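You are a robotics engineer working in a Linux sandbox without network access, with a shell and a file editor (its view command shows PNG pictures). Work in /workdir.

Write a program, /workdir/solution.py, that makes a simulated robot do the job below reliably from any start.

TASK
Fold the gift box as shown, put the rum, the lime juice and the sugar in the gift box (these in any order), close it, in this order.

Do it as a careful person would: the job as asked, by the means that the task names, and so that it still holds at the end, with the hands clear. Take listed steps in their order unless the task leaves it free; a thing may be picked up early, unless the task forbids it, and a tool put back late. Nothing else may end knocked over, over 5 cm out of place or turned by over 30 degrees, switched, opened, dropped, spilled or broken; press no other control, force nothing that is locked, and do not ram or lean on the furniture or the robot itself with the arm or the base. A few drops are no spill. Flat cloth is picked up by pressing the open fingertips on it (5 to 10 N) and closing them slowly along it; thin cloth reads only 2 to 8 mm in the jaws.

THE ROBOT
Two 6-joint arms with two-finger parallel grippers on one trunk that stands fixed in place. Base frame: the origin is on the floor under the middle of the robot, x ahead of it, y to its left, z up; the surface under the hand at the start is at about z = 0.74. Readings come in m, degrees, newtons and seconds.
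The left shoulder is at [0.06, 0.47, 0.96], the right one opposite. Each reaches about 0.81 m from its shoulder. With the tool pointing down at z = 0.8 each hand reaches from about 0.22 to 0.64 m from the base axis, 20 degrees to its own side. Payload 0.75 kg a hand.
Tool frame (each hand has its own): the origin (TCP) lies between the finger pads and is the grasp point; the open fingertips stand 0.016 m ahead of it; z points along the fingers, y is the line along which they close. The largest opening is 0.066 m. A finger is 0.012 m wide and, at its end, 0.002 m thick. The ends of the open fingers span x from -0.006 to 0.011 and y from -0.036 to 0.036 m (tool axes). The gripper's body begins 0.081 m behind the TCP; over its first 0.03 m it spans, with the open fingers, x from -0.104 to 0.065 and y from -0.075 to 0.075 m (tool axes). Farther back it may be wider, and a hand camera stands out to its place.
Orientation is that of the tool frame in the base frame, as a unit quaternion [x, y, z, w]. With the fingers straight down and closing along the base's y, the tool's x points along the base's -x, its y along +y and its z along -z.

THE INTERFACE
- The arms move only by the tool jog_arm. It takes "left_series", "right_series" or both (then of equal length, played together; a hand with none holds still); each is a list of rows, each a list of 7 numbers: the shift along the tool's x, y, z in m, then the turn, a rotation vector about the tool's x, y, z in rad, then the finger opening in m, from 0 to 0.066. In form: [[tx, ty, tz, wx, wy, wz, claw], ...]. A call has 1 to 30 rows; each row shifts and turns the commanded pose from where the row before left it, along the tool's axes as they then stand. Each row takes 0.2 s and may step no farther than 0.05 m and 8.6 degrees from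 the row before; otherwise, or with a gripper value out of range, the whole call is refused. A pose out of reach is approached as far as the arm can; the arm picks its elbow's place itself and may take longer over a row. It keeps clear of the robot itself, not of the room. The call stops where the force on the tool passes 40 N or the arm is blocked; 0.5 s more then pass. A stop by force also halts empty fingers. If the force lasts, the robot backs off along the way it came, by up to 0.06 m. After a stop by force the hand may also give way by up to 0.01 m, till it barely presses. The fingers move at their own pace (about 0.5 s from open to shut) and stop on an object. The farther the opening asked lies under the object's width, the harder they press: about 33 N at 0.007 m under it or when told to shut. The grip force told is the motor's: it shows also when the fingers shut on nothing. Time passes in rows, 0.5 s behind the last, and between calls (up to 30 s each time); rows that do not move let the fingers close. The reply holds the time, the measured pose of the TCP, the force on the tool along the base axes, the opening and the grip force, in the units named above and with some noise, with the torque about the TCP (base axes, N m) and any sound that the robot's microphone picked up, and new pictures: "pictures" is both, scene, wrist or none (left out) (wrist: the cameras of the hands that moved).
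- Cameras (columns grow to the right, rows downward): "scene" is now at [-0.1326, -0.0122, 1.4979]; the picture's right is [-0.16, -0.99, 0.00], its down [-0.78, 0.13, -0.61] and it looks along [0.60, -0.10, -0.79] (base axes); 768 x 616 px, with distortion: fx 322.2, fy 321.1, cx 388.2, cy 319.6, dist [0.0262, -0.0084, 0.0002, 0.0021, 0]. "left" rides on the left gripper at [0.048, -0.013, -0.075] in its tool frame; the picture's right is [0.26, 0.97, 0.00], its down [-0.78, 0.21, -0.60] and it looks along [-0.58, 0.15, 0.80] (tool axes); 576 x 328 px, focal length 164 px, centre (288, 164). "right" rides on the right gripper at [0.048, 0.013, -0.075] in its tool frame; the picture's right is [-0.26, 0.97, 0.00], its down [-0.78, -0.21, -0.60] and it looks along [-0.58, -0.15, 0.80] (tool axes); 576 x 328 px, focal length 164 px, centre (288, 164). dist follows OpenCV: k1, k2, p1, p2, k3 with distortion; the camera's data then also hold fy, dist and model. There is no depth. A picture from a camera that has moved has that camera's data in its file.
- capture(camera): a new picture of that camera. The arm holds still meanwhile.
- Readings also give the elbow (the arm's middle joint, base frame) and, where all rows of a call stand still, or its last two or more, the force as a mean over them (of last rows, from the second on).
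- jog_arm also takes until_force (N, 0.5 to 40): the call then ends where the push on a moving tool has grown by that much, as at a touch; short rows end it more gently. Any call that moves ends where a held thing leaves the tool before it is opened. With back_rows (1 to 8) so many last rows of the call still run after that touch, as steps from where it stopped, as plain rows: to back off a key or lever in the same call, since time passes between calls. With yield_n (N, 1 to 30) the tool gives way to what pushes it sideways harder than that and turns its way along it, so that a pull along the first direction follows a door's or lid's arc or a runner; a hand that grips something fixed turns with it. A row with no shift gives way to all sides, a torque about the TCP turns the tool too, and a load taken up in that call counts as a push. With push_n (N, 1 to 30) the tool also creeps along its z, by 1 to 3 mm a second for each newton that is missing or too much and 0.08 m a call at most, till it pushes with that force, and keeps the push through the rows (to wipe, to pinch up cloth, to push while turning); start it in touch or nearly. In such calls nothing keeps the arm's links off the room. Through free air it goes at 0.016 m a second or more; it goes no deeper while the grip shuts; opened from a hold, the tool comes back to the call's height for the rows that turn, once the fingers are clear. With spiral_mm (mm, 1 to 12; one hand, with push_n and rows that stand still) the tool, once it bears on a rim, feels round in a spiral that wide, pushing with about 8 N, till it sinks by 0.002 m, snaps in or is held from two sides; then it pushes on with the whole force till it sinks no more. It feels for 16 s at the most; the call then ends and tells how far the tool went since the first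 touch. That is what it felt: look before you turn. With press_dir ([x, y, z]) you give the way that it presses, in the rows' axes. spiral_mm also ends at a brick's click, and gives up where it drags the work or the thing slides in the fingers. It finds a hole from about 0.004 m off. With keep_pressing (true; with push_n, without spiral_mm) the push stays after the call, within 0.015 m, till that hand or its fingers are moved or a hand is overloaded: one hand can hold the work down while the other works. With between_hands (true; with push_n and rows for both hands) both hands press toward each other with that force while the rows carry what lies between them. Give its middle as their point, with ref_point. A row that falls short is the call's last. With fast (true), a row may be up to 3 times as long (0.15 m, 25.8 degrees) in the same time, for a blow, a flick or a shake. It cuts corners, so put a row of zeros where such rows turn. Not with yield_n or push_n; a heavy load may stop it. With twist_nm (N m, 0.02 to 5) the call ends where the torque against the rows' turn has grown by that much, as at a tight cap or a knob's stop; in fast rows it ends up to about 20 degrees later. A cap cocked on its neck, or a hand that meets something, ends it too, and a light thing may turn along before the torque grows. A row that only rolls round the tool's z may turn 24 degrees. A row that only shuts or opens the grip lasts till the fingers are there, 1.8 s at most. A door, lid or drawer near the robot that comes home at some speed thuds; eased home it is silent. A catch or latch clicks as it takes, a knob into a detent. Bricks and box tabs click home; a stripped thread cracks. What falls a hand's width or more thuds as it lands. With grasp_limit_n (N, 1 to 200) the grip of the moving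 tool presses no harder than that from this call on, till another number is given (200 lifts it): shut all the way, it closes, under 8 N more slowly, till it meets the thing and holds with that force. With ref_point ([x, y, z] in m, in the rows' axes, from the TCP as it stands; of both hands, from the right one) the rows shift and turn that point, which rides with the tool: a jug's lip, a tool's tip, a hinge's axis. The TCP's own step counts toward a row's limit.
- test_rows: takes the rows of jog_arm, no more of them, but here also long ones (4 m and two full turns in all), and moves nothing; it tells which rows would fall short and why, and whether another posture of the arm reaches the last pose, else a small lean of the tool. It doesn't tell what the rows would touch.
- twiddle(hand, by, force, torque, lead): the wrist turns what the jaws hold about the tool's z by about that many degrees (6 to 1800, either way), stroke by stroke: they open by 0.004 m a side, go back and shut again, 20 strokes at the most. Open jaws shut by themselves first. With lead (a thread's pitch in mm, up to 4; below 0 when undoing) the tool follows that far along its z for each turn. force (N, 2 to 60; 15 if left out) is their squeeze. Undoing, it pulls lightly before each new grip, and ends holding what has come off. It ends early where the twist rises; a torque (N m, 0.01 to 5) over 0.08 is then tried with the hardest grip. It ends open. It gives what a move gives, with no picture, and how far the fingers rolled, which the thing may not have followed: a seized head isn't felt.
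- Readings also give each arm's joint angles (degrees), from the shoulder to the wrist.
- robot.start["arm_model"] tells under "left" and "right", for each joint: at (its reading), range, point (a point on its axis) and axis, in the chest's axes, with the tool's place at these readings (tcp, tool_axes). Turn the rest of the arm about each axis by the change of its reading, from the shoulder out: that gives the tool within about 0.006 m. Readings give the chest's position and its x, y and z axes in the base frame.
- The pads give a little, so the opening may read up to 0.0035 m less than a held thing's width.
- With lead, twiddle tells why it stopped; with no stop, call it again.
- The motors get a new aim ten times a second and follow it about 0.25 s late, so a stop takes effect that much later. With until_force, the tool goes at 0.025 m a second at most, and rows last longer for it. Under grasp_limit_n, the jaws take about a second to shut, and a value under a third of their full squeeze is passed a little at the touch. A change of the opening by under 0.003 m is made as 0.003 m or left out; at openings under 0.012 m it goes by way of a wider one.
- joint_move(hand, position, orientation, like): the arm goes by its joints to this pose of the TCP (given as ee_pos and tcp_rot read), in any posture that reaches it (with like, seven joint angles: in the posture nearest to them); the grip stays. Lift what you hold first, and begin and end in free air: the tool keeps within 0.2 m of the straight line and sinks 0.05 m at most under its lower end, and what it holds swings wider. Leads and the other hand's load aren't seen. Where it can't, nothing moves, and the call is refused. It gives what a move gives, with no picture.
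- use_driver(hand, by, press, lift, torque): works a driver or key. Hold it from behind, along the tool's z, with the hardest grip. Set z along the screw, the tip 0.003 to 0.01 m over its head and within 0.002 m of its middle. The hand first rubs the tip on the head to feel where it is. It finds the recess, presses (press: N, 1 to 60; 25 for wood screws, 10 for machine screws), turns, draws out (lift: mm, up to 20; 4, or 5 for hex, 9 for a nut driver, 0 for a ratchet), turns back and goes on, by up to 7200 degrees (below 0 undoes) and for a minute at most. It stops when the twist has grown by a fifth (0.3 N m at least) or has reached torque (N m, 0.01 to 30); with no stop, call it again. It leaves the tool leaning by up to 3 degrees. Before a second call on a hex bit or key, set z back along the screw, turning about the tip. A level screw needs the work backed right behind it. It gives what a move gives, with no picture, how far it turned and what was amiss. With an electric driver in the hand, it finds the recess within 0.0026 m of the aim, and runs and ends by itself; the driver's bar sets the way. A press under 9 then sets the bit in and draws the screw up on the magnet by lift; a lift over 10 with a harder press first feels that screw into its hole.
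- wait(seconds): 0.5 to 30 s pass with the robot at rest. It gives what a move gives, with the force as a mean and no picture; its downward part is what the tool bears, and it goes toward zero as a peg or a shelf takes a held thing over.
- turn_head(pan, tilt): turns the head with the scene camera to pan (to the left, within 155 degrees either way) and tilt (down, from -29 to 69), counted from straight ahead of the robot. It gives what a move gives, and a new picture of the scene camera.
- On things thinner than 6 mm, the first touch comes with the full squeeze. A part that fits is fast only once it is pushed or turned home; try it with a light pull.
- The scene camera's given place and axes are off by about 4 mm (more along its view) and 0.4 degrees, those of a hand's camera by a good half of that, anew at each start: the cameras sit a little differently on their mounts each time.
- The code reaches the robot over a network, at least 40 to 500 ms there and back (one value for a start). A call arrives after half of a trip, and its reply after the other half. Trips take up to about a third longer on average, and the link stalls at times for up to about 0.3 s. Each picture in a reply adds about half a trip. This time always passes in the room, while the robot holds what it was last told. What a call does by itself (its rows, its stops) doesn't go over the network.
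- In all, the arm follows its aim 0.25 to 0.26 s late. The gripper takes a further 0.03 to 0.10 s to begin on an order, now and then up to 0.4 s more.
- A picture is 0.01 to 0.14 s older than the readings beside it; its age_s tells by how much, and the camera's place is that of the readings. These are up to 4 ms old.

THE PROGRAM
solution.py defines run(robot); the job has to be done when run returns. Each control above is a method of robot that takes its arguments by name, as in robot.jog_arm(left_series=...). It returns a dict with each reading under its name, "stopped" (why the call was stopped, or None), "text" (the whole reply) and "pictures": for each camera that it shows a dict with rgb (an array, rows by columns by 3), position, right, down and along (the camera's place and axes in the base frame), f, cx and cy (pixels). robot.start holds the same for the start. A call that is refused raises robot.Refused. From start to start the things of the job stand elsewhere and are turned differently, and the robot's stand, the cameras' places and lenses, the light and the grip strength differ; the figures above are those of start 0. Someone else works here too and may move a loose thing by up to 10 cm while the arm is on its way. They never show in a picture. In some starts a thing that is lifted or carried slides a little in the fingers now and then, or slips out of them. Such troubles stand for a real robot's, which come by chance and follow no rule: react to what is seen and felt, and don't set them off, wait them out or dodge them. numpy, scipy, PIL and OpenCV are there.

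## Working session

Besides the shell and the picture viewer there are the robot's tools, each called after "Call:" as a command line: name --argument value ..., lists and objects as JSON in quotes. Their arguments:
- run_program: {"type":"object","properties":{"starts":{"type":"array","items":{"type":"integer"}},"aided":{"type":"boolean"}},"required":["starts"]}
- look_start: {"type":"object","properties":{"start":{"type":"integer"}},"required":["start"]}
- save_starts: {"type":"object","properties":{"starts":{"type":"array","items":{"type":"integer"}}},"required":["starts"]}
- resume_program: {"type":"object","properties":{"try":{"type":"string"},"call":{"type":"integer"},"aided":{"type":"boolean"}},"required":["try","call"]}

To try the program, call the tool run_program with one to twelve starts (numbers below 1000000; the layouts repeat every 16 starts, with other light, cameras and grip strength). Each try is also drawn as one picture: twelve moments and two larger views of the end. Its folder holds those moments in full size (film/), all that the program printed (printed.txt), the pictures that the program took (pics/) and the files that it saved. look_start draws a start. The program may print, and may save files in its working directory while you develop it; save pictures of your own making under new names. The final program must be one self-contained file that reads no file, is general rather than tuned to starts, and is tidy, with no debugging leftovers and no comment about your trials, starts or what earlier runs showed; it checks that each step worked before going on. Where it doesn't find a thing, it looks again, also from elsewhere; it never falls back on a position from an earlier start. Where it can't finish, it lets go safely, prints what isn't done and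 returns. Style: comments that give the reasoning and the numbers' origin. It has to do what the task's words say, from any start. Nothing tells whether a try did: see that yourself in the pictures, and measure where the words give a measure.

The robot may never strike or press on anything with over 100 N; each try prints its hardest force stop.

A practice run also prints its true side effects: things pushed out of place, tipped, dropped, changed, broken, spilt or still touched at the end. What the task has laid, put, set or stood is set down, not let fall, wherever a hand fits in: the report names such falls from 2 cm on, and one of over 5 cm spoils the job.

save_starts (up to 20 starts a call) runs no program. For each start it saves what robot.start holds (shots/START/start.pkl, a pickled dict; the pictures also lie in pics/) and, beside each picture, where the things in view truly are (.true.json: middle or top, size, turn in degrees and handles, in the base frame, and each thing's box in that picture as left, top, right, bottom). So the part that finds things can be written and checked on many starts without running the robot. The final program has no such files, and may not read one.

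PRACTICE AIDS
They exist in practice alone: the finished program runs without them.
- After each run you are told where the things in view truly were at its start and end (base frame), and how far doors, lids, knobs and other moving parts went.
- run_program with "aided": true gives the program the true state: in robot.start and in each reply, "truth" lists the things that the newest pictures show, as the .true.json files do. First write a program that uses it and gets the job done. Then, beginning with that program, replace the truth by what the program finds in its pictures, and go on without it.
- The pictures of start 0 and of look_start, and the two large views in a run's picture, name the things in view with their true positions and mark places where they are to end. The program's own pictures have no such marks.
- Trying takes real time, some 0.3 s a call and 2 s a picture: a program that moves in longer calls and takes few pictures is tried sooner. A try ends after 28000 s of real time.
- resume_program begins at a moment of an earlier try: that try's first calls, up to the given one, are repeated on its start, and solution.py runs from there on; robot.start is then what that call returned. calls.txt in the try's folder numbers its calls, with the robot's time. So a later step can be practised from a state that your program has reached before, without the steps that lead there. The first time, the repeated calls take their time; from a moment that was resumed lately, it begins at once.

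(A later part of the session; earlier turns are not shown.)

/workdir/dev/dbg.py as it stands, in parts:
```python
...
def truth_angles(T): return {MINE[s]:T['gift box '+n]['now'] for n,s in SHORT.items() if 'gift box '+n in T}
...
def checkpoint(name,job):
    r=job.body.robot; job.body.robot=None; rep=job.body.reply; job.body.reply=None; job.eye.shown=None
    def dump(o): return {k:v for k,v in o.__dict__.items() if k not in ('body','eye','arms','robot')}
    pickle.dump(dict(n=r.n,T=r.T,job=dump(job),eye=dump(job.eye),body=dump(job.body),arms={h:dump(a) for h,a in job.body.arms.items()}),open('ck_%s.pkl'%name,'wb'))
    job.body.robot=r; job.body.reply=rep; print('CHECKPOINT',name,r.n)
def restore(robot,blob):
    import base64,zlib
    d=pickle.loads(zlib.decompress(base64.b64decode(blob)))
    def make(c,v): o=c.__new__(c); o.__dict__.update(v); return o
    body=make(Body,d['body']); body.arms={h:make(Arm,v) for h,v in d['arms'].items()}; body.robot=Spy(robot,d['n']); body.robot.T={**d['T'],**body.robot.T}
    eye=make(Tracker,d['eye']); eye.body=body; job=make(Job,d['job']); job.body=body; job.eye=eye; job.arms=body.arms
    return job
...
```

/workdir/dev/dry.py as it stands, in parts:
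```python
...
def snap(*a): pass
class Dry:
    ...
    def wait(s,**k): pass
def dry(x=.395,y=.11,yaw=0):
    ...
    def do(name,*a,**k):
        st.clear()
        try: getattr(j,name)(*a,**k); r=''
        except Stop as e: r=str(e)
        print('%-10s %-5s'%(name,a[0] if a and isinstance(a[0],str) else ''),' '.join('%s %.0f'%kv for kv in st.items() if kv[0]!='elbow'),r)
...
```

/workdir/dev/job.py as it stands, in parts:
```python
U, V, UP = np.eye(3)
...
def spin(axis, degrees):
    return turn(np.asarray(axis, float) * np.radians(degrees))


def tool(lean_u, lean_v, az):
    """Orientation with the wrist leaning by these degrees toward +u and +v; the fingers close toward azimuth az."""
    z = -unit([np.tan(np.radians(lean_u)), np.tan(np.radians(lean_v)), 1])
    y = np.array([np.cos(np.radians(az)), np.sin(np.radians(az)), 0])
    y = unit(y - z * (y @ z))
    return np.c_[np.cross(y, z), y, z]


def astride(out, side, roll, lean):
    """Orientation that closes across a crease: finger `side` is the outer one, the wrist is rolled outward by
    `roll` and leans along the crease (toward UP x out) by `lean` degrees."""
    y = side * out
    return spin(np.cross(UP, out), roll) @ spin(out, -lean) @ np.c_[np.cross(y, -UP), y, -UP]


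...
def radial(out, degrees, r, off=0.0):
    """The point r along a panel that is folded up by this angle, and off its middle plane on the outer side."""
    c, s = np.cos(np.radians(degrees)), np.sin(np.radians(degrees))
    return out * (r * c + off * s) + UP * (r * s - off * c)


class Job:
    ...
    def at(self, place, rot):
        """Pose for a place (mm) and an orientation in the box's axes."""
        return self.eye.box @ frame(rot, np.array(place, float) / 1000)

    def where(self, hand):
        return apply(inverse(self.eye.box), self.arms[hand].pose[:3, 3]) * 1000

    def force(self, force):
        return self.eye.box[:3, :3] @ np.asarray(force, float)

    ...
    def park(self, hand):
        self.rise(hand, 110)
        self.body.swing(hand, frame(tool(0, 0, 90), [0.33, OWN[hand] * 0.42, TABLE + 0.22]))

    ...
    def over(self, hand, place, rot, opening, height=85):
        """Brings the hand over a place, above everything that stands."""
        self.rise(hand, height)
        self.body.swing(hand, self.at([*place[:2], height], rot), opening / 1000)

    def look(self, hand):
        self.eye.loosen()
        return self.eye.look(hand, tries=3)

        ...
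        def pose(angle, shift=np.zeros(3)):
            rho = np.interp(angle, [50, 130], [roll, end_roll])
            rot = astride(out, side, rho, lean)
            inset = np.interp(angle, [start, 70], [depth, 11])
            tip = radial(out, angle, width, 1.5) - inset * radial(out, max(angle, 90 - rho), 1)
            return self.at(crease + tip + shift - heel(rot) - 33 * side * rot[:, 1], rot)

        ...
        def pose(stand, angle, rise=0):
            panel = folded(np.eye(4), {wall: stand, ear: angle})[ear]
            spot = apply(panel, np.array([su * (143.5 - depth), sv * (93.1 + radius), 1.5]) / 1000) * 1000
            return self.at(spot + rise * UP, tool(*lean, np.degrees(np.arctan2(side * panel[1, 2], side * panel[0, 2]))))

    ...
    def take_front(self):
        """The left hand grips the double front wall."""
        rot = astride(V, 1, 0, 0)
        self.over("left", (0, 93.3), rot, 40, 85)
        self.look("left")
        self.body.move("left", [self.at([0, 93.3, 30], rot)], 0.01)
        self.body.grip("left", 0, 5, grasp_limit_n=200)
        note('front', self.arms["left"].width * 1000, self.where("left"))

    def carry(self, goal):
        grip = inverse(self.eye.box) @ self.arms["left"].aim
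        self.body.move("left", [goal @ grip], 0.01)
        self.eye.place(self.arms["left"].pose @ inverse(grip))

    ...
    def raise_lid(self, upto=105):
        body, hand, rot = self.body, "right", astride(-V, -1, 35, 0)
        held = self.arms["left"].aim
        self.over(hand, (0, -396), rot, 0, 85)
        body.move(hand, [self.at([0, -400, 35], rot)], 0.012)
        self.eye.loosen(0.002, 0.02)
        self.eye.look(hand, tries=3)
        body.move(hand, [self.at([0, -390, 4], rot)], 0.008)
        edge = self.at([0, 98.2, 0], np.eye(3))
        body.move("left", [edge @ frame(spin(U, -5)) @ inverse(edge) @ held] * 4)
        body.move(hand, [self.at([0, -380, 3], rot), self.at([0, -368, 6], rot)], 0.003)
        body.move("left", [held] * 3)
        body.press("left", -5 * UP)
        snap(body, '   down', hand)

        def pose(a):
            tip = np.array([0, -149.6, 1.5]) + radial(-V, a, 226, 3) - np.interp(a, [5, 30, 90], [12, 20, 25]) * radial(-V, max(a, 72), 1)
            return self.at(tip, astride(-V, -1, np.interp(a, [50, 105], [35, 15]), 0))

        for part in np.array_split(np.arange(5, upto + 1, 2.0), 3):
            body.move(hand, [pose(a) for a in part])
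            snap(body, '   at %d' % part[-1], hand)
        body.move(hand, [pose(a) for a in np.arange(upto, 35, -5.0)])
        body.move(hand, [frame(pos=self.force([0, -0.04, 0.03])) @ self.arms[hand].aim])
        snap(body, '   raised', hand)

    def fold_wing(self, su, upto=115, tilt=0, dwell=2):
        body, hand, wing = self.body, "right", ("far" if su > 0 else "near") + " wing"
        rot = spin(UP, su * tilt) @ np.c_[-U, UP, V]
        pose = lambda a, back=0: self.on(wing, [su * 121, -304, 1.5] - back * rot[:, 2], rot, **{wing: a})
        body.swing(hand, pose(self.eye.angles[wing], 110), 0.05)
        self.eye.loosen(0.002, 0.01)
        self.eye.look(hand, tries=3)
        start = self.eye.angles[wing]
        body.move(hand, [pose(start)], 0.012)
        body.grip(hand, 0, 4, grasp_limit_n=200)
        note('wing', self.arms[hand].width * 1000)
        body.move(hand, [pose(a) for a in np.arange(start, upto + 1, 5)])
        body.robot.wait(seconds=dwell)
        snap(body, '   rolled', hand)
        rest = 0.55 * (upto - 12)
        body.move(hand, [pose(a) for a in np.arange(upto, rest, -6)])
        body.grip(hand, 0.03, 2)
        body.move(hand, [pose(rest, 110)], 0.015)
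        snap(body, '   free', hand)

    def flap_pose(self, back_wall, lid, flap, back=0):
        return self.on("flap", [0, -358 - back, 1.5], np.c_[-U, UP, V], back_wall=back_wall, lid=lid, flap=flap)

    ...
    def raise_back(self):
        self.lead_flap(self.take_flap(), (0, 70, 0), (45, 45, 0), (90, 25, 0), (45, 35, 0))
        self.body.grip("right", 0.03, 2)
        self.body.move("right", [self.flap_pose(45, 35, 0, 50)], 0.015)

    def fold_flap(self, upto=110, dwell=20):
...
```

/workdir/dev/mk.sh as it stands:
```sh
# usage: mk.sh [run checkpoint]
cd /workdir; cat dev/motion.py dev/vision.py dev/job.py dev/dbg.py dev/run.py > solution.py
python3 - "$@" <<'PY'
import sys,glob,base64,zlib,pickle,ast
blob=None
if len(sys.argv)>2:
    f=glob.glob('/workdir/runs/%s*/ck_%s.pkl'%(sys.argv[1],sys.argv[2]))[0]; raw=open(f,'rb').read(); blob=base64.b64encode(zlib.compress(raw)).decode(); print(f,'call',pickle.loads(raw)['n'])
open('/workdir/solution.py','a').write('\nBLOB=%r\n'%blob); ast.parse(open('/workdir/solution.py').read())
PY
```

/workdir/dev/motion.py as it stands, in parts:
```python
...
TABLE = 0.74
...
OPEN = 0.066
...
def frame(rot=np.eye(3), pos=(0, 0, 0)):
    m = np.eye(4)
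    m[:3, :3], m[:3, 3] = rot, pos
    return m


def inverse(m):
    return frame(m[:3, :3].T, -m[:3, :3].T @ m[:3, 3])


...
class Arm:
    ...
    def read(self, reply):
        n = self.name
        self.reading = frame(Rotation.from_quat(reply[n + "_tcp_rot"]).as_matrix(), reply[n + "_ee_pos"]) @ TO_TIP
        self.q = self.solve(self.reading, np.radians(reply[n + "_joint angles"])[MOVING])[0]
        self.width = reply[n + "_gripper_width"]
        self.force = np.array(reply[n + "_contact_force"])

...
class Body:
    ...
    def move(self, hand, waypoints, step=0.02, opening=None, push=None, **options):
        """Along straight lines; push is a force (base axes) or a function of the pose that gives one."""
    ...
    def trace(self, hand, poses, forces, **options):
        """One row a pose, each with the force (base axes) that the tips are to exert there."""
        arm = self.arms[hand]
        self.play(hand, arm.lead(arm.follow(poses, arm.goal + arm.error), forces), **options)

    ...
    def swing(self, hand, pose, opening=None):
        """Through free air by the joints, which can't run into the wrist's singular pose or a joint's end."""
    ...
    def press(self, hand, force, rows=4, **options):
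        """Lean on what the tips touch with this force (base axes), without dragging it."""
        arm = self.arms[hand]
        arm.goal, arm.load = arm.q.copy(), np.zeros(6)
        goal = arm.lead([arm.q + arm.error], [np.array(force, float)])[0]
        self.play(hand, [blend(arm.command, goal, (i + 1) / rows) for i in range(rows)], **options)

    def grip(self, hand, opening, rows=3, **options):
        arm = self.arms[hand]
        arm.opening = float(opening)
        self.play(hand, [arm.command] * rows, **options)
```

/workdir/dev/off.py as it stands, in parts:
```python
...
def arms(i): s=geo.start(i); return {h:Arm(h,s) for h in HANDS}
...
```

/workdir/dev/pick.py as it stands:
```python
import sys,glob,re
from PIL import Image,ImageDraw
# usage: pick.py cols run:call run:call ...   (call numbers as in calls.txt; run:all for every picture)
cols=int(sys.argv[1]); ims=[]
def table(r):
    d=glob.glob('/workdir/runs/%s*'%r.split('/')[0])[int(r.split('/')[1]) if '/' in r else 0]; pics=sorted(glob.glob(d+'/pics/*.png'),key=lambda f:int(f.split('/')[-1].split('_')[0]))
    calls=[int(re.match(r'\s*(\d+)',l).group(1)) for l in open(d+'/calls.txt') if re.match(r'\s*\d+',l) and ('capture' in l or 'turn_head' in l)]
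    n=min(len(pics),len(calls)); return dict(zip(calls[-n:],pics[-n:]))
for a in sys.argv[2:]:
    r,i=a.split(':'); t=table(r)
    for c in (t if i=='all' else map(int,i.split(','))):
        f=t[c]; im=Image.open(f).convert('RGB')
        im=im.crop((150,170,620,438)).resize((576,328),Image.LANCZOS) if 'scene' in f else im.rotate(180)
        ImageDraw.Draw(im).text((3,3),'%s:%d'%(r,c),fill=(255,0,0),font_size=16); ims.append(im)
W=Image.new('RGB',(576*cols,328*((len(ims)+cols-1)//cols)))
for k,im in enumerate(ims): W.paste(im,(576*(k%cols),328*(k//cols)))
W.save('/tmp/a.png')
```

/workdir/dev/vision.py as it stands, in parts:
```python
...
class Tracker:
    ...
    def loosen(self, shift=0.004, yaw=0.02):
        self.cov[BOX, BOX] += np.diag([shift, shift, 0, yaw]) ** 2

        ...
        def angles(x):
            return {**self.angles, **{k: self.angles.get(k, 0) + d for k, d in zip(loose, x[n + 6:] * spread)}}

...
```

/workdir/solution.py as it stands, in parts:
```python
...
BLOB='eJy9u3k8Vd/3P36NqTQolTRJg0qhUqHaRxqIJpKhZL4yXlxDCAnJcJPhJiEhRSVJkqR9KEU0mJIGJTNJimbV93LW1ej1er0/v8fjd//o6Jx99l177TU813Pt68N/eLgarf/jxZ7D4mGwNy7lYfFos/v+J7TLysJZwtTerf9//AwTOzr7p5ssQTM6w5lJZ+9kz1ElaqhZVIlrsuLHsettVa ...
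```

```bash
cd /workdir; sed -i 's/(90, 25, 0), (45, 35, 0))/(90, 15, 0), (45, 35, 0))/' dev/job.py; cat > /tmp/d.py <<'E'
exec(open('/workdir/dev/dry.py').read())
for x,y in ((.36,.06),(.36,.02),(.33,.02),(.36,-.02)):
    print(x,y); j=dry(x,y,0); j.eye.angles={'far side':90,'near side':90,'flap':0,'lid':36,'far wing':0,'near wing':0}
    j.do('take_front'); j.do('raise_back'); j.eye.angles.update({'back wall':40,'lid':32})
    j.do('fold_wing',1,140,20); j.do('fold_wing',-1,140,20); j.do('fold_flap')
E
python3 /tmp/d.py
```

```text
0.36 0.06
take_front       hands 434 table 118 plate 125 -card -394 straight 97 J5 49 limit 38 
raise_back       hands 142 table 120 plate 115 -card -377 straight 59 J5 49 limit 34 the right hand can't reach [ 0.4 -0.   1. ]
fold_wing         the right hand can't reach [ 0.5 -0.2  1. ]
fold_wing        hands 153 table 234 plate 136 -card -236 straight 67 J5 39 limit 13 
fold_flap        hands 210 table 93 plate 125 -card -409 straight 78 J5 38 limit 37 
0.36 0.02
take_front       hands 395 table 118 plate 125 -card -394 straight 89 J5 53 limit 34 
raise_back       hands 142 table 120 plate 114 -card -377 straight 71 J5 53 limit 39 the right hand can't reach [ 0.4 -0.   1. ]
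fold_wing         the right hand can't reach [ 0.5 -0.2  1. ]
fold_wing        hands 155 table 234 plate 136 -card -236 straight 79 J5 37 limit 17 
fold_flap        hands 210 table 93 plate 125 -card -409 straight 87 J5 35 limit 39 
0.33 0.02
take_front       hands 395 table 118 plate 95 -card -364 straight 94 J5 50 limit 36 
raise_back       hands 142 table 120 plate 94 -card -347 straight 77 J5 51 limit 40 the right hand can't reach [ 0.3 -0.   1. ]
fold_wing        hands 111 table 225 plate 162 -card -455 straight 5 J5 57 limit 0 
fold_wing        hands 159 table 234 plate 136 -card -278 straight 13 J5 39 limit 5 
fold_flap        hands 210 table 93 plate 95 -card -379 straight 90 J5 32 limit 39 
0.36 -0.02
take_front       hands 356 table 118 plate 125 -card -394 straight 79 J5 58 limit 29 
raise_back       hands 55 table 120 plate 115 -card -377 straight 21 J5 56 limit 5 
fold_wing         the right hand can't reach [ 0.5 -0.2  1. ]
fold_wing        hands 159 table 234 plate 136 -card -236 straight 95 J5 36 limit 21 
fold_flap        hands 210 table 93 plate 125 -card -409 straight 95 J5 33 limit 41 
```

```bash
cd /workdir; python3 - <<'E'
s=open('dev/job.py').read()
s=s.replace('''(0, 70, 0), (45, 45, 0), (90, 15, 0), (45, 35, 0))''','''(0, 65, 0), (45, 30, 0), (90, 0, -12), (42, 20, 0))''').replace('flap_pose(45, 35, 0, 50)','flap_pose(42, 20, 0, 35)')
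s=s.replace('''[su * 121, -304, 1.5] - back * rot[:, 2], rot''','''[su * 121, -304 - back, 1.5], rot''').replace('pose(self.eye.angles[wing], 110)','pose(self.eye.angles[wing], 90)').replace('pose(rest, 110)','pose(rest, 90)')
open('dev/job.py','w').write(s)
E
cat > /tmp/d.py <<'E'
exec(open('/workdir/dev/dry.py').read())
for x,y in ((.36,.06),(.36,.03),(.38,.03)):
    print(x,y); j=dry(x,y,0); j.eye.angles={'far side':90,'near side':90,'flap':0,'lid':36,'far wing':0,'near wing':0}
    j.do('take_front'); j.do('raise_back'); j.eye.angles.update({'back wall':40,'lid':20})
    j.do('fold_wing',1,140,20); j.do('fold_wing',-1,140,10); j.do('fold_flap')
E
python3 /tmp/d.py
cat > dev/run.py <<'E'
def run(robot):
    j=restore(robot,BLOB); b=j.body
    def true(): snap(b); j.eye.angles.update(truth_angles(b.robot.T))
    try:
        b.move('right',[frame(pos=[0,-.07,0])@j.arms['right'].aim]); j.carry(frame(np.eye(3),[.365,.04,TABLE])); b.press('left',-5*UP)
        true(); j.raise_back(); true(); checkpoint('back',j)
        for su in (1,-1):
            j.fold_wing(su,140,15+5*su); true(); checkpoint('wing%d'%su,j)
        j.fold_flap(); true(); checkpoint('flap',j)
    except Stop as e: print(e); snap(b,'','right'); snap(b)
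E
sh dev/mk.sh 059 up
```

```text
0.36 0.06
take_front       hands 434 table 118 plate 125 -card -394 straight 97 J5 49 limit 38 
raise_back       hands 150 table 120 plate 115 -card -377 straight 61 J5 49 limit 43 
fold_wing        hands 165 table 201 plate 155 -card -499 straight 52 J5 45 limit 27 
fold_wing        hands 219 table 211 plate 113 -card -318 straight 65 J5 25 limit 30 
fold_flap        hands 216 table 93 plate 125 -card -409 straight 104 J5 38 limit 39 
0.36 0.03
take_front       hands 405 table 118 plate 125 -card -394 straight 91 J5 52 limit 35 
raise_back       hands 150 table 120 plate 114 -card -377 straight 70 J5 52 limit 46 
fold_wing        hands 165 table 201 plate 155 -card -499 straight 59 J5 43 limit 27 
fold_wing        hands 219 table 211 plate 113 -card -317 straight 71 J5 27 limit 34 
fold_flap        hands 216 table 93 plate 125 -card -409 straight 109 J5 36 limit 41 
0.38 0.03
take_front       hands 405 table 118 plate 145 -card -414 straight 87 J5 54 limit 33 
raise_back       hands 150 table 120 plate 124 -card -397 straight 65 J5 53 limit 44 
fold_wing        hands 165 table 201 plate 161 -card -519 straight 50 J5 45 limit 23 
fold_wing        hands 219 table 211 plate 113 -card -337 straight 65 J5 28 limit 36 
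fold_flap        hands 216 table 93 plate 145 -card -429 straight 105 J5 38 limit 39 
/workdir/runs/059_start9/ck_up.pkl call 310
```

Call:
resume_program --try "059_start9" --call 310 --aided true

```text
start 9: the program ran to its end; ended at 730 s after 63 calls; force stops 0; side effects: kit box front is still touched; kit box inner is still touched; picture: runs/060_start9/film.png
truly, at the start (base frame, m): gift box middle [0.406, 0.096, 0.741], turned 180.0 degrees; rum middle [0.667, 0.404, 0.751], turned 123.0 degrees; gift box inside top [0.405, 0.094, 0.743], turned 180.0 degrees; lime juice middle [0.609, -0.444, 0.75], turned 69.0 degrees; sugar middle [0.325, -0.393, 0.751], turned -136.0 degrees; gift box front wall middle [0.406, 0.219, 0.741], turned to -0.0 degrees (shut 90.0, open 0.0); gift box wall top middle [0.407, 0.249, 0.741], turned to -0.0 degrees (shut 90.0, open 0.0); gift box right front ear middle [0.288, 0.219, 0.741], turned to -0.0 degrees (shut 90.0, open 0.0); gift box inner wall middle [0.407, 0.278, 0.741], turned to -0.0 degrees (shut 90.0, open 0.0); gift box right side middle [0.287, 0.097, 0.741], turned to 0.0 degrees (shut 90.0, open 0.0); gift box left front ear middle [0.524, 0.217, 0.741], turned to -0.0 degrees (shut 90.0, open 0.0); gift box right lid wing middle [0.296, -0.148, 0.741], turned to 0.0 degrees (shut 90.0, open 0.0); gift box left side middle [0.524, 0.095, 0.741], turned to 0.0 degrees (shut 90.0, open 0.0); gift box lid middle [0.404, -0.145, 0.741], turned to 0.0 degrees (shut 90.0, open 0.0); gift box right back ear middle [0.287, -0.026, 0.741], turned to 0.0 degrees (shut 90.0, open 0.0); gift box back wall middle [0.405, -0.027, 0.741], turned to -0.0 degrees (shut 90.0, open 0.0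)
truly, at the end (base frame, m): gift box middle [0.362, 0.047, 0.742], turned 180.0 degrees; rum middle [0.667, 0.404, 0.751], turned 123.0 degrees; gift box inside top [0.362, 0.045, 0.743], turned 180.0 degrees; lime juice middle [0.609, -0.444, 0.75], turned 69.0 degrees; sugar middle [0.325, -0.393, 0.751], turned -136.0 degrees; gift box wall top middle [0.362, 0.14, 0.795], turned to 85.3 degrees (shut 90.0, open 0.0); gift box inner wall middle [0.362, 0.137, 0.769], turned to 95.2 degrees (shut 90.0, open 0.0); gift box front wall middle [0.362, 0.143, 0.768], turned to 90.4 degrees (shut 90.0, open 0.0); gift box left front ear middle [0.425, 0.14, 0.768], turned to 89.9 degrees (shut 90.0, open 0.0); gift box left side middle [0.454, 0.047, 0.768], turned to 89.0 degrees (shut 90.0, open 0.0); gift box right side middle [0.27, 0.047, 0.768], turned to 89.1 degrees (shut 90.0, open 0.0); gift box lid flap middle [0.361, -0.28, 0.768], turned to 103.7 degrees (shut 90.0, open 0.0); gift box lid middle [0.361, -0.194, 0.744], turned to 1.9 degrees (shut 90.0, open 0.0); gift box left lid wing middle [0.454, -0.198, 0.764], turned to 72.2 degrees (shut 90.0, open 0.0); gift box right lid wing middle [0.268, -0.197, 0.764], turned to 74.4 degrees (shut 90.0, open 0.0); gift box left back ear middle [0.425, -0.054, 0.769], turned to 75.7 degrees (shut 90.0, open 0.0)
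truly, parts that move: gift box front wall turns from 90 (shut) to 0 (open) degrees: -0 at the start, -0 to 90.5 on the way, 90.4 at the end; gift box wall top turns from 90 (shut) to 0 (open) degrees: -0 at the start, -0 to 85.3 on the way, 85.3 at the end; gift box right front ear turns from 90 (shut) to 0 (open) degrees: -0 at the start, -0 to 89.9 on the way, 89.9 at the end; gift box inner wall turns from 90 (shut) to 0 (open) degrees: -0 at the start, -0 to 99.4 on the way, 95.2 at the end; gift box right side turns from 90 (shut) to 0 (open) degrees: 0 at the start, 0 to 90.1 on the way, 89.1 at the end; gift box left front ear turns from 90 (shut) to 0 (open) degrees: -0 at the start, -0 to 89.9 on the way, 89.9 at the end; gift box right lid wing turns from 90 (shut) to 0 (open) degrees: 0 at the start, 0 to 138.3 on the way, 74.4 at the end; gift box left side turns from 90 (shut) to 0 (open) degrees: 0 at the start, 0 to 89 on the way, 89 at the end
 #314 box [0.364, 0.043, 0.741] 180.0 t0 FW90 WT81 IW99 fBE75 nBE75 FL1 fS89 nS90 LID36
   flap 1.7
   led (0, 65, 0) [-9.1 -4.8 -2.9] #320 box [0.364, 0.043, 0.742] 180.0 t0 FW90 WT81 IW99 fBE75 nBE75 fS89 nS90 LID60
   led (45, 30, 0) [-7.9 -8.6 -6.7] #322 box [0.364, 0.042, 0.752] 179.0 t6 FW90 WT83 IW97 fBE75 nBE75 FL-3 fS89 nS90 LID63
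   led (90, 0, -12) [-10.9 -14.9 -10.3] #324 box [0.363, 0.041, 0.758] 179.0 t10 FW90 WT85 IW96 fBE76 nBE76 FL-22 fS89 nS89 LID80
   led (42, 20, 0) [8.8 6.  0.5] #326 box [0.363, 0.042, 0.752] 180.0 t6 FW90 WT85 IW96 fBE76 nBE75 FL-7 fS89 nS89 LID56
 #329 box [0.362, 0.043, 0.742] 180.0 t0 FW90 WT84 IW96 fBE76 nBE75 FL-6 fS89 nS89 LID36 BW-2
CHECKPOINT back 329
   wing 1.7
   rolled #336 box [0.36, 0.043, 0.742] 179.0 t0 FW90 WT84 IW96 fBE76 FL-6 fS89 nS89 fW127 LID32 BW-1
   free #340 box [0.362, 0.044, 0.742] 180.0 t0 FW90 WT85 IW96 fBE76 nBE75 FL-6 fS89 nS89 fW72 LID31 BW-1
 #341 box [0.362, 0.044, 0.742] 180.0 t0 FW90 WT85 IW96 fBE76 nBE75 FL-6 fS89 nS89 fW72 LID31 BW-1
CHECKPOINT wing1 341
   look ('right', 373, 409, 1.5, True) err [3.  1.6] -0.0
   wing 2.0
   rolled #348 box [0.362, 0.043, 0.742] -180.0 t1 FW90 WT85 IW96 nFE90 nBE75 FL-12 fS89 nS89 fW72 nW138 LID29
   free #352 box [0.362, 0.043, 0.742] -180.0 t0 FW90 WT85 IW96 fBE76 nBE75 FL-8 fS89 nS89 nW74 LID28 BW-1
 #353 box [0.362, 0.043, 0.742] -180.0 t0 FW90 WT85 IW96 fBE76 nBE75 FL-8 fS89 nS89 nW74 LID28 BW-1
CHECKPOINT wing-1 353
   look ('right', 331, 468, 1.7, True) err [3.2 5.3] 0.4
   flap 1.7
   led (10, 30, 50) [-9.9 -5.3 -3.8] #359 box [0.362, 0.043, 0.743] -180.0 t1 FW90 WT85 IW95 fBE76 nBE75 FL42 fS89 nS89 fW72 nW74 LID40
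   led (0, 2, 110) [ -7.9 -12.9   3.1] #361 box [0.363, 0.044, 0.742] -179.0 t0 FW90 WT85 IW95 fBE76 FL108 fS89 nS89 fW72 nW74 LID6 BW-2
   led (0, 2, 85) [ 9.  -0.3 -3.3] #363 box [0.362, 0.046, 0.742] 180.0 t0 FW90 WT85 IW95 fBE76 nBE75 FL85 fS89 nS89 fW72 nW74 LID4
   open #366 box [0.362, 0.047, 0.742] 180.0 t0 FW90 WT85 IW95 fBE76 FL87 fS89 nS89 fW72 nW74 LID7 BW-1
   flat #368 box [0.362, 0.047, 0.742] 180.0 t0 FW90 WT85 IW95 fBE76 FL172 fS89 nS89 fW72 nW74
   free #372 box [0.362, 0.047, 0.742] 180.0 t0 FW90 WT85 IW95 fFE90 fBE76 FL104 fS89 nS89 fW72 nW74 LID2
 #373 box [0.362, 0.047, 0.742] 180.0 t0 FW90 WT85 IW95 fFE90 fBE76 FL104 fS89 nS89 fW72 nW74 LID2
CHECKPOINT flap 373
```

```bash
cd /workdir; cut -c1-170 $(ls -d runs/* | tail -1)/printed.txt | head -30
```

```text
 #314 box [0.364, 0.043, 0.741] 180.0 t0 FW90 WT81 IW99 fBE75 nBE75 FL1 fS89 nS90 LID36
   flap 1.7
   led (0, 65, 0) [-9.1 -4.8 -2.9] #320 box [0.364, 0.043, 0.742] 180.0 t0 FW90 WT81 IW99 fBE75 nBE75 fS89 nS90 LID60
   led (45, 30, 0) [-7.9 -8.6 -6.7] #322 box [0.364, 0.042, 0.752] 179.0 t6 FW90 WT83 IW97 fBE75 nBE75 FL-3 fS89 nS90 LID63
   led (90, 0, -12) [-10.9 -14.9 -10.3] #324 box [0.363, 0.041, 0.758] 179.0 t10 FW90 WT85 IW96 fBE76 nBE76 FL-22 fS89 nS89 LID80
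   led (42, 20, 0) [8.8 6.  0.5] #326 box [0.363, 0.042, 0.752] 180.0 t6 FW90 WT85 IW96 fBE76 nBE75 FL-7 fS89 nS89 LID56
 #329 box [0.362, 0.043, 0.742] 180.0 t0 FW90 WT84 IW96 fBE76 nBE75 FL-6 fS89 nS89 LID36 BW-2
CHECKPOINT back 329
   wing 1.7
   rolled #336 box [0.36, 0.043, 0.742] 179.0 t0 FW90 WT84 IW96 fBE76 FL-6 fS89 nS89 fW127 LID32 BW-1
   free #340 box [0.362, 0.044, 0.742] 180.0 t0 FW90 WT85 IW96 fBE76 nBE75 FL-6 fS89 nS89 fW72 LID31 BW-1
 #341 box [0.362, 0.044, 0.742] 180.0 t0 FW90 WT85 IW96 fBE76 nBE75 FL-6 fS89 nS89 fW72 LID31 BW-1
CHECKPOINT wing1 341
   look ('right', 373, 409, 1.5, True) err [3.  1.6] -0.0
   wing 2.0
   rolled #348 box [0.362, 0.043, 0.742] -180.0 t1 FW90 WT85 IW96 nFE90 nBE75 FL-12 fS89 nS89 fW72 nW138 LID29
   free #352 box [0.362, 0.043, 0.742] -180.0 t0 FW90 WT85 IW96 fBE76 nBE75 FL-8 fS89 nS89 nW74 LID28 BW-1
 #353 box [0.362, 0.043, 0.742] -180.0 t0 FW90 WT85 IW96 fBE76 nBE75 FL-8 fS89 nS89 nW74 LID28 BW-1
CHECKPOINT wing-1 353
   look ('right', 331, 468, 1.7, True) err [3.2 5.3] 0.4
   flap 1.7
   led (10, 30, 50) [-9.9 -5.3 -3.8] #359 box [0.362, 0.043, 0.743] -180.0 t1 FW90 WT85 IW95 fBE76 nBE75 FL42 fS89 nS89 fW72 nW74 LID40
   led (0, 2, 110) [ -7.9 -12.9   3.1] #361 box [0.363, 0.044, 0.742] -179.0 t0 FW90 WT85 IW95 fBE76 FL108 fS89 nS89 fW72 nW74 LID6 BW-2
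   led (0, 2, 85) [ 9.  -0.3 -3.3] #363 box [0.362, 0.046, 0.742] 180.0 t0 FW90 WT85 IW95 fBE76 nBE75 FL85 fS89 nS89 fW72 nW74 LID4
   open #366 box [0.362, 0.047, 0.742] 180.0 t0 FW90 WT85 IW95 fBE76 FL87 fS89 nS89 fW72 nW74 LID7 BW-1
   flat #368 box [0.362, 0.047, 0.742] 180.0 t0 FW90 WT85 IW95 fBE76 FL172 fS89 nS89 fW72 nW74
   free #372 box [0.362, 0.047, 0.742] 180.0 t0 FW90 WT85 IW95 fFE90 fBE76 FL104 fS89 nS89 fW72 nW74 LID2
 #373 box [0.362, 0.047, 0.742] 180.0 t0 FW90 WT85 IW95 fFE90 fBE76 FL104 fS89 nS89 fW72 nW74 LID2
CHECKPOINT flap 373
```

```bash
cd /workdir; python3 - <<'E'
s=open('dev/job.py').read()
s+='''
    def flatten_ear(self, su, dwell=5):
        """Pushes a back ear on till it lies against its side."""
        body, hand, rot = self.body, "right", astride(-V, -1, 30, 0)

        def pose(angle, rise=0):
            along = np.array([-su * np.sin(np.radians(angle)), -np.cos(np.radians(angle)), 0])
            centre = np.array([su * 91.5, -93.1, 53 + rise]) + 42 * along - 10 * su * np.cross(along, UP) * -1
            return self.at(centre + 15 * rot[:, 2] - 2.5 * rot[:, 0], rot)

        self.over(hand, (inverse(self.eye.box) @ pose(50))[:3, 3] * 1000, rot, 0, 85)
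        self.look(hand)
        body.move(hand, [pose(50)], 0.01)
        angles = np.arange(55, 186, 5)
        body.trace(hand, [pose(a) for a in angles], [self.force([su * np.clip((a - 150) / 10, 0, 3), 0, 0]) for a in angles])
        body.robot.wait(seconds=dwell)
        snap(body, '   flat %s' % self.arms[hand].force, hand)
        body.move(hand, [pose(a) for a in np.arange(175, 69, -10)] + [pose(70, 45)])
        snap(body, '   free', hand)

    def raise_all(self, upto=115):
        body, hand, rot = self.body, "right", astride(-V, -1, 35, 0)
        held = self.arms["left"].aim
        self.over(hand, (0, -355), rot, 0, 85)
        body.move(hand, [self.at([0, -358, 35], rot)], 0.012)
        self.eye.loosen(0.002, 0.02)
        self.eye.look(hand, tries=3)
        body.move(hand, [self.at([0, -348, 4], rot)], 0.008)
        edge = self.at([0, 98.2, 0], np.eye(3))
        body.move("left", [edge @ frame(spin(U, -5)) @ inverse(edge) @ held] * 4)
        body.move(hand, [self.at([0, -338, 3], rot), self.at([0, -325, 6], rot)], 0.003)
        body.move("left", [held] * 3)
        body.press("left", -5 * UP)
        snap(body, '   down', hand)

        def pose(a):
            end = np.array([0, -96.7, 1.5]) + radial(-V, 0.65 * a, 52.9) + radial(-V, a, 183, 3)
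            tip = end - np.interp(a, [5, 30, 90], [12, 22, 30]) * radial(-V, max(a, 72), 1)
            return self.at(tip, astride(-V, -1, np.interp(a, [50, 105], [35, 20]), 0))

        for part in np.array_split(np.arange(5, upto + 1, 2.0), 4):
            body.move(hand, [pose(a) for a in part])
            snap(body, '   at %d' % part[-1], hand)
        body.move(hand, [pose(a) for a in np.arange(upto, 35, -5.0)])
        body.move(hand, [frame(pos=self.force([0, -0.04, 0.03])) @ self.arms[hand].aim])
        snap(body, '   raised', hand)

    def brace(self):
        """The left fingertips stand against the front wall from outside."""
        rot = tool(0, 50, 0)
        rot = rot if rot[2, 0] < 0 else rot @ spin(UP, 180)
        place = np.array([0, 98.2, 38]) - 11 * rot[:, 0]
        self.over("left", place + 25 * V, rot, 66, 90)
        self.look("left")
        self.body.move("left", [self.at(place + 10 * V, rot), self.at(place, rot)], 0.008)

    def close(self):
        body, hand = self.body, "right"

        def pose(v, z, roll):
            """The lower finger's tip is at (v, z)."""
            rot = astride(-V, -1, roll, 0)
            return self.at(np.array([0, v, z]) + 33 * rot[:, 1] - 2.5 * rot[:, 0], rot)

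        body.swing(hand, pose(-300, 70, 65), OPEN)
        snap(body, '   ready', hand)
        for v, z, roll in ((-200, 38, 65), (-150, 30, 65), (-120, 33, 62), (-99, 35, 60), (-98, 32, 52), (-98, 28, 44), (-98, 24, 38), (-98, 19, 35)):
            body.move(hand, [pose(v, z, roll)], 0.006, push=self.force([0, 3 * (v > -110), 0]))
            snap(body, '   at %s %s' % ((v, z, roll), self.arms[hand].force), hand)
        return pose
'''
open('dev/job.py','w').write(s)
E
cat > /tmp/d.py <<'E'
exec(open('/workdir/dev/dry.py').read())
for x,y in ((.362,.047),):
    print(x,y); j=dry(x,y,0); j.eye.angles={'far side':90,'near side':90,'flap':0,'lid':36,'far wing':0,'near wing':0}
    j.do('take_front'); j.do('flatten_ear',1); print(j.where('right')); j.do('flatten_ear',-1); print(j.where('right')); j.do('raise_all'); j.do('brace'); print(np.degrees(j.arms['left'].q)); j.do('close')
for su in (1,-1):
  for angle in (90,180):
    along = np.array([-su * np.sin(np.radians(angle)), -np.cos(np.radians(angle)), 0]); print(su,angle,np.array([su * 91.5, -93.1, 53]) + 42 * along + 10 * su * np.cross(along, UP))
E
python3 /tmp/d.py
```

```text
0.362 0.047
take_front       hands 421 table 118 plate 127 -card -396 straight 94 J5 50 limit 36 
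flatten_ear       hands 58 table 87 plate 168 -card -514 straight 61 J5 37 limit 17 
[ 51.1 -90.6  85. ]
flatten_ear       hands 55 table 87 plate 24 -card -405 straight 93 J5 22 limit 36 
[-46.1 -90.6  85. ]
raise_all        hands 84 table 39 plate 102 -card -432 straight 70 J5 33 limit 36 
brace            hands 335 table 57 plate 100 -card -388 straight 94 J5 42 limit 38 
[  28.9   30.3  121.4   91.7   42.1 -141.7]
close            hands 164 table 33 plate 124 -card -430 straight 97 J5 30 limit 33 
1 90 [ 49.5 -83.1  53. ]
1 180 [101.5 -51.1  53. ]
-1 90 [-49.5 -83.1  53. ]
-1 180 [-101.5  -51.1   53. ]
```

```bash
cd /workdir; sed -i 's/np.cross(along, UP) \* -1/np.cross(along, UP)/' dev/job.py
cat > dev/run.py <<'E'
def run(robot):
    j=restore(robot,BLOB); b=j.body
    def true(): snap(b); j.eye.angles.update(truth_angles(b.robot.T))
    try:
        for su in (1,-1): j.flatten_ear(su)
        true(); checkpoint('ears',j)
        j.raise_all(); true(); checkpoint('raised',j)
        b.grip('left',0.04); j.brace(); true(); checkpoint('braced',j)
        j.close(); true(); snap(b,'','left'); checkpoint('closed',j)
    except Stop as e: print(e); snap(b,'','right'); snap(b)
E
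sh dev/mk.sh 060 flap
```

```text
/workdir/runs/060_start9/ck_flap.pkl call 373
```

Call:
resume_program --try "060_start9" --call 373 --aided true

```text
start 9: the program ran to its end; ended at 842 s after 67 calls; force stops 0; side effects: kit box front is still touched; picture: runs/061_start9/film.png
truly, at the start (base frame, m): gift box middle [0.406, 0.096, 0.741], turned 180.0 degrees; rum middle [0.667, 0.404, 0.751], turned 123.0 degrees; gift box inside top [0.405, 0.094, 0.743], turned 180.0 degrees; lime juice middle [0.609, -0.444, 0.75], turned 69.0 degrees; sugar middle [0.325, -0.393, 0.751], turned -136.0 degrees; gift box front wall middle [0.406, 0.219, 0.741], turned to -0.0 degrees (shut 90.0, open 0.0); gift box wall top middle [0.407, 0.249, 0.741], turned to -0.0 degrees (shut 90.0, open 0.0); gift box right front ear middle [0.288, 0.219, 0.741], turned to -0.0 degrees (shut 90.0, open 0.0); gift box inner wall middle [0.407, 0.278, 0.741], turned to -0.0 degrees (shut 90.0, open 0.0); gift box right side middle [0.287, 0.097, 0.741], turned to 0.0 degrees (shut 90.0, open 0.0); gift box left front ear middle [0.524, 0.217, 0.741], turned to -0.0 degrees (shut 90.0, open 0.0); gift box right lid wing middle [0.296, -0.148, 0.741], turned to 0.0 degrees (shut 90.0, open 0.0); gift box left side middle [0.524, 0.095, 0.741], turned to 0.0 degrees (shut 90.0, open 0.0); gift box lid middle [0.404, -0.145, 0.741], turned to 0.0 degrees (shut 90.0, open 0.0); gift box right back ear middle [0.287, -0.026, 0.741], turned to 0.0 degrees (shut 90.0, open 0.0); gift box back wall middle [0.405, -0.027, 0.741], turned to -0.0 degrees (shut 90.0, open 0.0)
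truly, at the end (base frame, m): gift box middle [0.364, 0.034, 0.742], turned 179.0 degrees; rum middle [0.667, 0.404, 0.751], turned 123.0 degrees; gift box inside top [0.364, 0.032, 0.743], turned 179.0 degrees; lime juice middle [0.609, -0.444, 0.75], turned 69.0 degrees; sugar middle [0.325, -0.393, 0.751], turned -136.0 degrees; gift box wall top middle [0.365, 0.127, 0.795], turned to 83.9 degrees (shut 90.0, open 0.0); gift box front wall middle [0.365, 0.131, 0.768], turned to 89.5 degrees (shut 90.0, open 0.0); gift box inner wall middle [0.365, 0.123, 0.769], turned to 95.2 degrees (shut 90.0, open 0.0); gift box left back ear middle [0.426, -0.054, 0.769], turned to 101.5 degrees (shut 90.0, open 0.0); gift box right back ear middle [0.3, -0.053, 0.769], turned to 101.5 degrees (shut 90.0, open 0.0); gift box back wall middle [0.363, -0.09, 0.742], turned to -0.9 degrees (shut 90.0, open 0.0); gift box left side middle [0.456, 0.033, 0.768], turned to 89.0 degrees (shut 90.0, open 0.0); gift box right side middle [0.272, 0.035, 0.768], turned to 89.0 degrees (shut 90.0, open 0.0); gift box lid middle [0.361, -0.207, 0.748], turned to 4.4 degrees (shut 90.0, open 0.0); gift box left lid wing middle [0.455, -0.211, 0.768], turned to 72.1 degrees (shut 90.0, open 0.0); gift box right lid wing middle [0.269, -0.209, 0.768], turned to 74.3 degrees (shut 90.0, open 0.0)
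truly, parts that move: gift box front wall turns from 90 (shut) to 0 (open) degrees: -0 at the start, -0 to 90.5 on the way, 89.5 at the end; gift box wall top turns from 90 (shut) to 0 (open) degrees: -0 at the start, -0 to 85.4 on the way, 83.9 at the end; gift box right front ear turns from 90 (shut) to 0 (open) degrees: -0 at the start, -0 to 89.8 on the way, 89.6 at the end; gift box inner wall turns from 90 (shut) to 0 (open) degrees: -0 at the start, -0 to 99.2 on the way, 95.2 at the end; gift box right side turns from 90 (shut) to 0 (open) degrees: 0 at the start, 0 to 90 on the way, 89 at the end; gift box left front ear turns from 90 (shut) to 0 (open) degrees: -0 at the start, -0 to 89.9 on the way, 89.6 at the end; gift box right lid wing turns from 90 (shut) to 0 (open) degrees: 0 at the start, 0 to 138.3 on the way, 74.3 at the end; gift box left side turns from 90 (shut) to 0 (open) degrees: 0 at the start, 0 to 89 on the way, 89 at the end
nS89 fW72 nW74 LID6
 #391 box [0.361, 0.045, 0.742] 179.0 t0 FW90 WT85 IW95 nFE90 fBE102 nBE102 fS89 nS89 nW74 LID6
CHECKPOINT ears 391
   look ('right', 105, 123, 4.3, True) err [4.3 3.8] 0.7
   down #401 box [0.364, 0.047, 0.741] 180.0 t0 FW90 WT85 IW96 fFE90 fBE102 FL104 fS89 nS89 fW72 nW74 LID11
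   at 31 #403 box [0.364, 0.047, 0.741] 180.0 t0 FW90 WT85 IW96 fFE90 fBE102 FL104 fS89 nS89 fW72 nW74 LID34
   at 59 #405 box [0.364, 0.047, 0.742] 180.0 t0 FW90 WT85 IW96 fBE102 nBE102 FL104 fS89 nS89 fW72 nW74 LID58
   at 87 #407 box [0.364, 0.047, 0.742] 180.0 t0 FW90 WT85 IW96 fBE102 nBE102 fS89 nS89 fW72 nW74 LID12
   at 115 #409 box [0.364, 0.047, 0.742] 180.0 t0 FW90 WT85 IW96 fBE102 nBE102 fS89 nS89 fW72 nW74 LID12
   raised #412 box [0.364, 0.047, 0.742] 180.0 t0 FW90 WT85 IW96 fFE90 fBE102 FL104 fS89 nS89 fW72 nW74 LID12
 #413 box [0.364, 0.047, 0.742] 180.0 t0 FW90 WT85 IW96 fFE90 fBE102 FL104 fS89 nS89 fW72 nW74 LID12
CHECKPOINT raised 413
 #420 box [0.365, 0.035, 0.742] 179.0 t0 FW90 WT84 IW95 fFE90 nBE102 FL104 fS89 nS89 fW72 nW74 LID11
CHECKPOINT braced 420
   ready #422 box [0.365, 0.035, 0.742] 179.0 t0 FW90 WT84 IW95 nFE90 FL104 fS89 nS89 fW72 nW74 LID8
   at (-200, 38, 65) [-6.8 -4.5  4.2] #424 box [0.364, 0.034, 0.742] 179.0 t0 FW90 WT84 IW95 fBE102 nBE102 FL104 fS89 fW72 nW74 LID4 BW-1
   at (-150, 30, 65) [-6.6 -5.   4.5] #426 box [0.364, 0.034, 0.742] 179.0 t0 FW90 WT84 IW95 fBE102 nBE102 fS89 nS89 fW72 nW74 LID4 BW-1
   at (-120, 33, 62) [-2.5 -3.2 -3.3] #428 box [0.364, 0.034, 0.742] 179.0 t0 FW90 WT84 IW95 fBE102 nBE102 fS89 nS89 fW72 nW74 LID4 BW-1
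   at (-99, 35, 60) [-6.4 -7.   3. ] #430 box [0.364, 0.034, 0.742] 179.0 t0 FW90 WT84 IW95 fBE102 nBE102 fS89 nS89 fW72 nW74 LID4 BW-1
   at (-98, 32, 52) [-1.2 -2.3 -4.6] #432 box [0.364, 0.034, 0.742] 179.0 t0 FW90 WT84 IW95 fBE102 nBE102 fS89 nS89 fW72 nW74 LID4 BW-1
   at (-98, 28, 44) [-0.9 -3.1 -3.4] #434 box [0.364, 0.034, 0.742] 179.0 t0 FW90 WT84 IW95 fBE102 nBE102 fS89 nS89 fW72 nW74 LID4 BW-1
   at (-98, 24, 38) [-6.7 -8.4  3.7] #436 box [0.364, 0.034, 0.742] 179.0 t0 FW90 WT84 IW95 fBE102 nBE102 fS89 nS89 fW72 nW74 LID4 BW-1
   at (-98, 19, 35) [-7.3 -8.4  2.3] #438 box [0.364, 0.034, 0.742] 179.0 t0 FW90 WT84 IW95 fBE102 nBE102 fS89 nS89 fW72 nW74 LID4 BW-1
 #439 box [0.364, 0.034, 0.742] 179.0 t0 FW90 WT84 IW95 fBE102 nBE102 fS89 nS89 fW72 nW74 LID4 BW-1
 #440 box [0.364, 0.034, 0.742] 179.0 t0 FW90 WT84 IW95 fBE102 nBE102 fS89 nS89 fW72 nW74 LID4 BW-1
CHECKPOINT closed 440
```

```bash
cd /workdir; grep -oE "BW-?[0-9]+" runs/*/printed.txt | sort | uniq -c | sort -k2 | tail -40; head -12 runs/061*/printed.txt | cut -c1-170; python3 dev/pick.py 3 061:401,403,405,407,413,420
```

```text
      1 runs/039_start9/printed.txt:BW-1
      1 runs/040_start9/printed.txt:BW1
      1 runs/040_start9/printed.txt:BW2
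      3 runs/041_start9/printed.txt:BW1
      1 runs/042_start9/printed.txt:BW1
      1 runs/046_start9/printed.txt:BW1
      2 runs/049_start9/printed.txt:BW-1
      1 runs/049_start9/printed.txt:BW1
      2 runs/050_start9/printed.txt:BW-1
      4 runs/053_start9/printed.txt:BW-2
      1 runs/054_start9/printed.txt:BW-1
      2 runs/057_start9/printed.txt:BW1
      1 runs/057_start9/printed.txt:BW2
     17 runs/058_start9/printed.txt:BW-2
      1 runs/059_start9/printed.txt:BW-1
      6 runs/060_start9/printed.txt:BW-1
      2 runs/060_start9/printed.txt:BW-2
     10 runs/061_start9/printed.txt:BW-1
   flat [-17.  -12.6   2.9] #379 box [0.368, 0.047, 0.742] -177.0 t0 FW90 WT85 IW95 fFE90 fBE172 nBE75 fS89 nS89 fW72 LID5
   free #381 box [0.368, 0.047, 0.741] -177.0 t0 FW90 WT85 IW95 fFE90 fBE102 nBE75 fS89 nS89 fW72 nW74 LID5
   look ('right', 135, 212, 3.4, True) err [3.4 4.5] -0.0
   flat [ 9.9  9.  -3.9] #388 box [0.361, 0.045, 0.742] 179.0 t0 FW90 WT85 IW95 fBE102 nBE172 FL104 fS89 nS89 fW72 nW74 LID6
   free #390 box [0.361, 0.045, 0.742] 179.0 t0 FW90 WT85 IW95 nFE90 fBE102 nBE102 fS89 nS89 fW72 nW74 LID6
 #391 box [0.361, 0.045, 0.742] 179.0 t0 FW90 WT85 IW95 nFE90 fBE102 nBE102 fS89 nS89 nW74 LID6
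CHECKPOINT ears 391
   look ('right', 105, 123, 4.3, True) err [4.3 3.8] 0.7
   down #401 box [0.364, 0.047, 0.741] 180.0 t0 FW90 WT85 IW96 fFE90 fBE102 FL104 fS89 nS89 fW72 nW74 LID11
   at 31 #403 box [0.364, 0.047, 0.741] 180.0 t0 FW90 WT85 IW96 fFE90 fBE102 FL104 fS89 nS89 fW72 nW74 LID34
   at 59 #405 box [0.364, 0.047, 0.742] 180.0 t0 FW90 WT85 IW96 fBE102 nBE102 FL104 fS89 nS89 fW72 nW74 LID58
   at 87 #407 box [0.364, 0.047, 0.742] 180.0 t0 FW90 WT85 IW96 fBE102 nBE102 fS89 nS89 fW72 nW74 LID12
```

View /tmp/a.png

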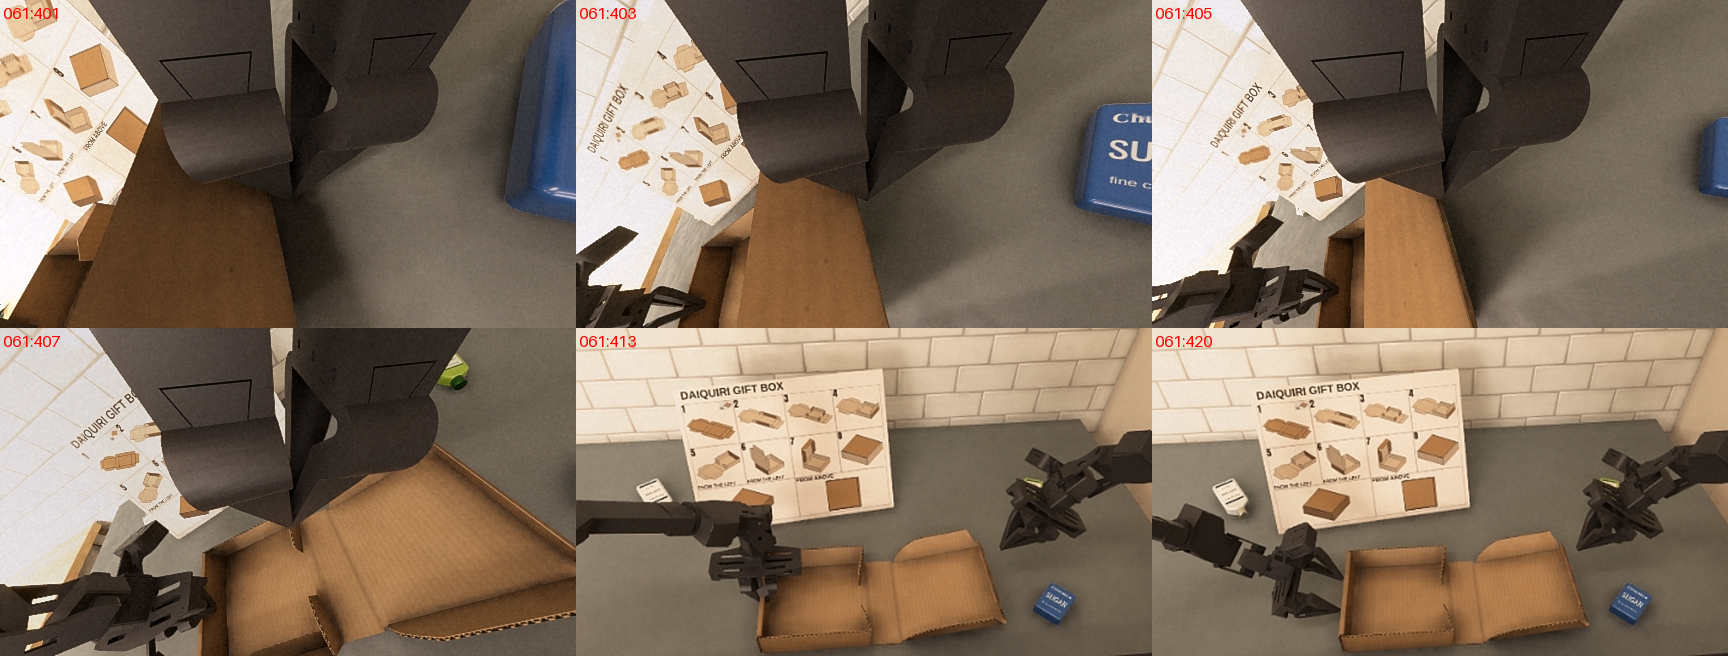

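```bash
cd /workdir; python3 - <<'E'
s=open('dev/job.py').read()
s=s.replace("self.at([0, 93.3, 30], rot)","self.at([0, 93.3, 14], rot)")
s=s.replace('''np.array([0, -149.6, 1.5]) + radial(-V, a, 226, 3) - np.interp(a, [5, 30, 90], [12, 20, 25])''','''np.array([0, -96.7, 1.5]) + radial(-V, a, 279, 3) - np.interp(a, [5, 30, 90], [12, 25, 40])''')
s=s.replace('''        for part in np.array_split(np.arange(5, upto + 1, 2.0), 3):
            body.move(hand, [pose(a) for a in part])''','''        for part in np.array_split(np.arange(5, upto + 1, 1.5), 7):
            body.move(hand, [pose(a) for a in part])''')
s=s.replace("np.arange(upto, 35, -5.0)])\n        body.move(hand, [frame(pos=self.force([0, -0.04, 0.03])) @ self.arms[hand].aim])\n        snap(body, '   raised', hand)\n\n    def fold_wing","np.arange(upto, 25, -4.0)])\n        body.move(hand, [frame(pos=self.force([0, -0.04, 0.03])) @ self.arms[hand].aim])\n        snap(body, '   raised', hand)\n\n    def fold_wing")
s=s.replace("np.clip((a - 150) / 10, 0, 3)","np.clip((a - 150) / 10, 0, 1)").replace("angles = np.arange(55, 186, 5)","angles = np.arange(55, 176, 5)")
open('dev/job.py','w').write(s)
E
cat > dev/run.py <<'E'
def run(robot):
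    j=restore(robot,BLOB); b=j.body
    def true(): snap(b); j.eye.angles.update(truth_angles(b.robot.T))
    try:
        b.grip('right',0.035); j.park('right')
        j.take_front(); j.carry(frame(np.eye(3),[.365,.08,TABLE])); true()
        for su in (1,-1): j.flatten_ear(su)
        true(); checkpoint('ears',j)
        j.raise_lid(90); true(); checkpoint('raised',j)
    except Stop as e: print(e); snap(b,'','right'); snap(b)
E
sh dev/mk.sh 057 front
```

```text
/workdir/runs/057_start9/ck_front.pkl call 281
```

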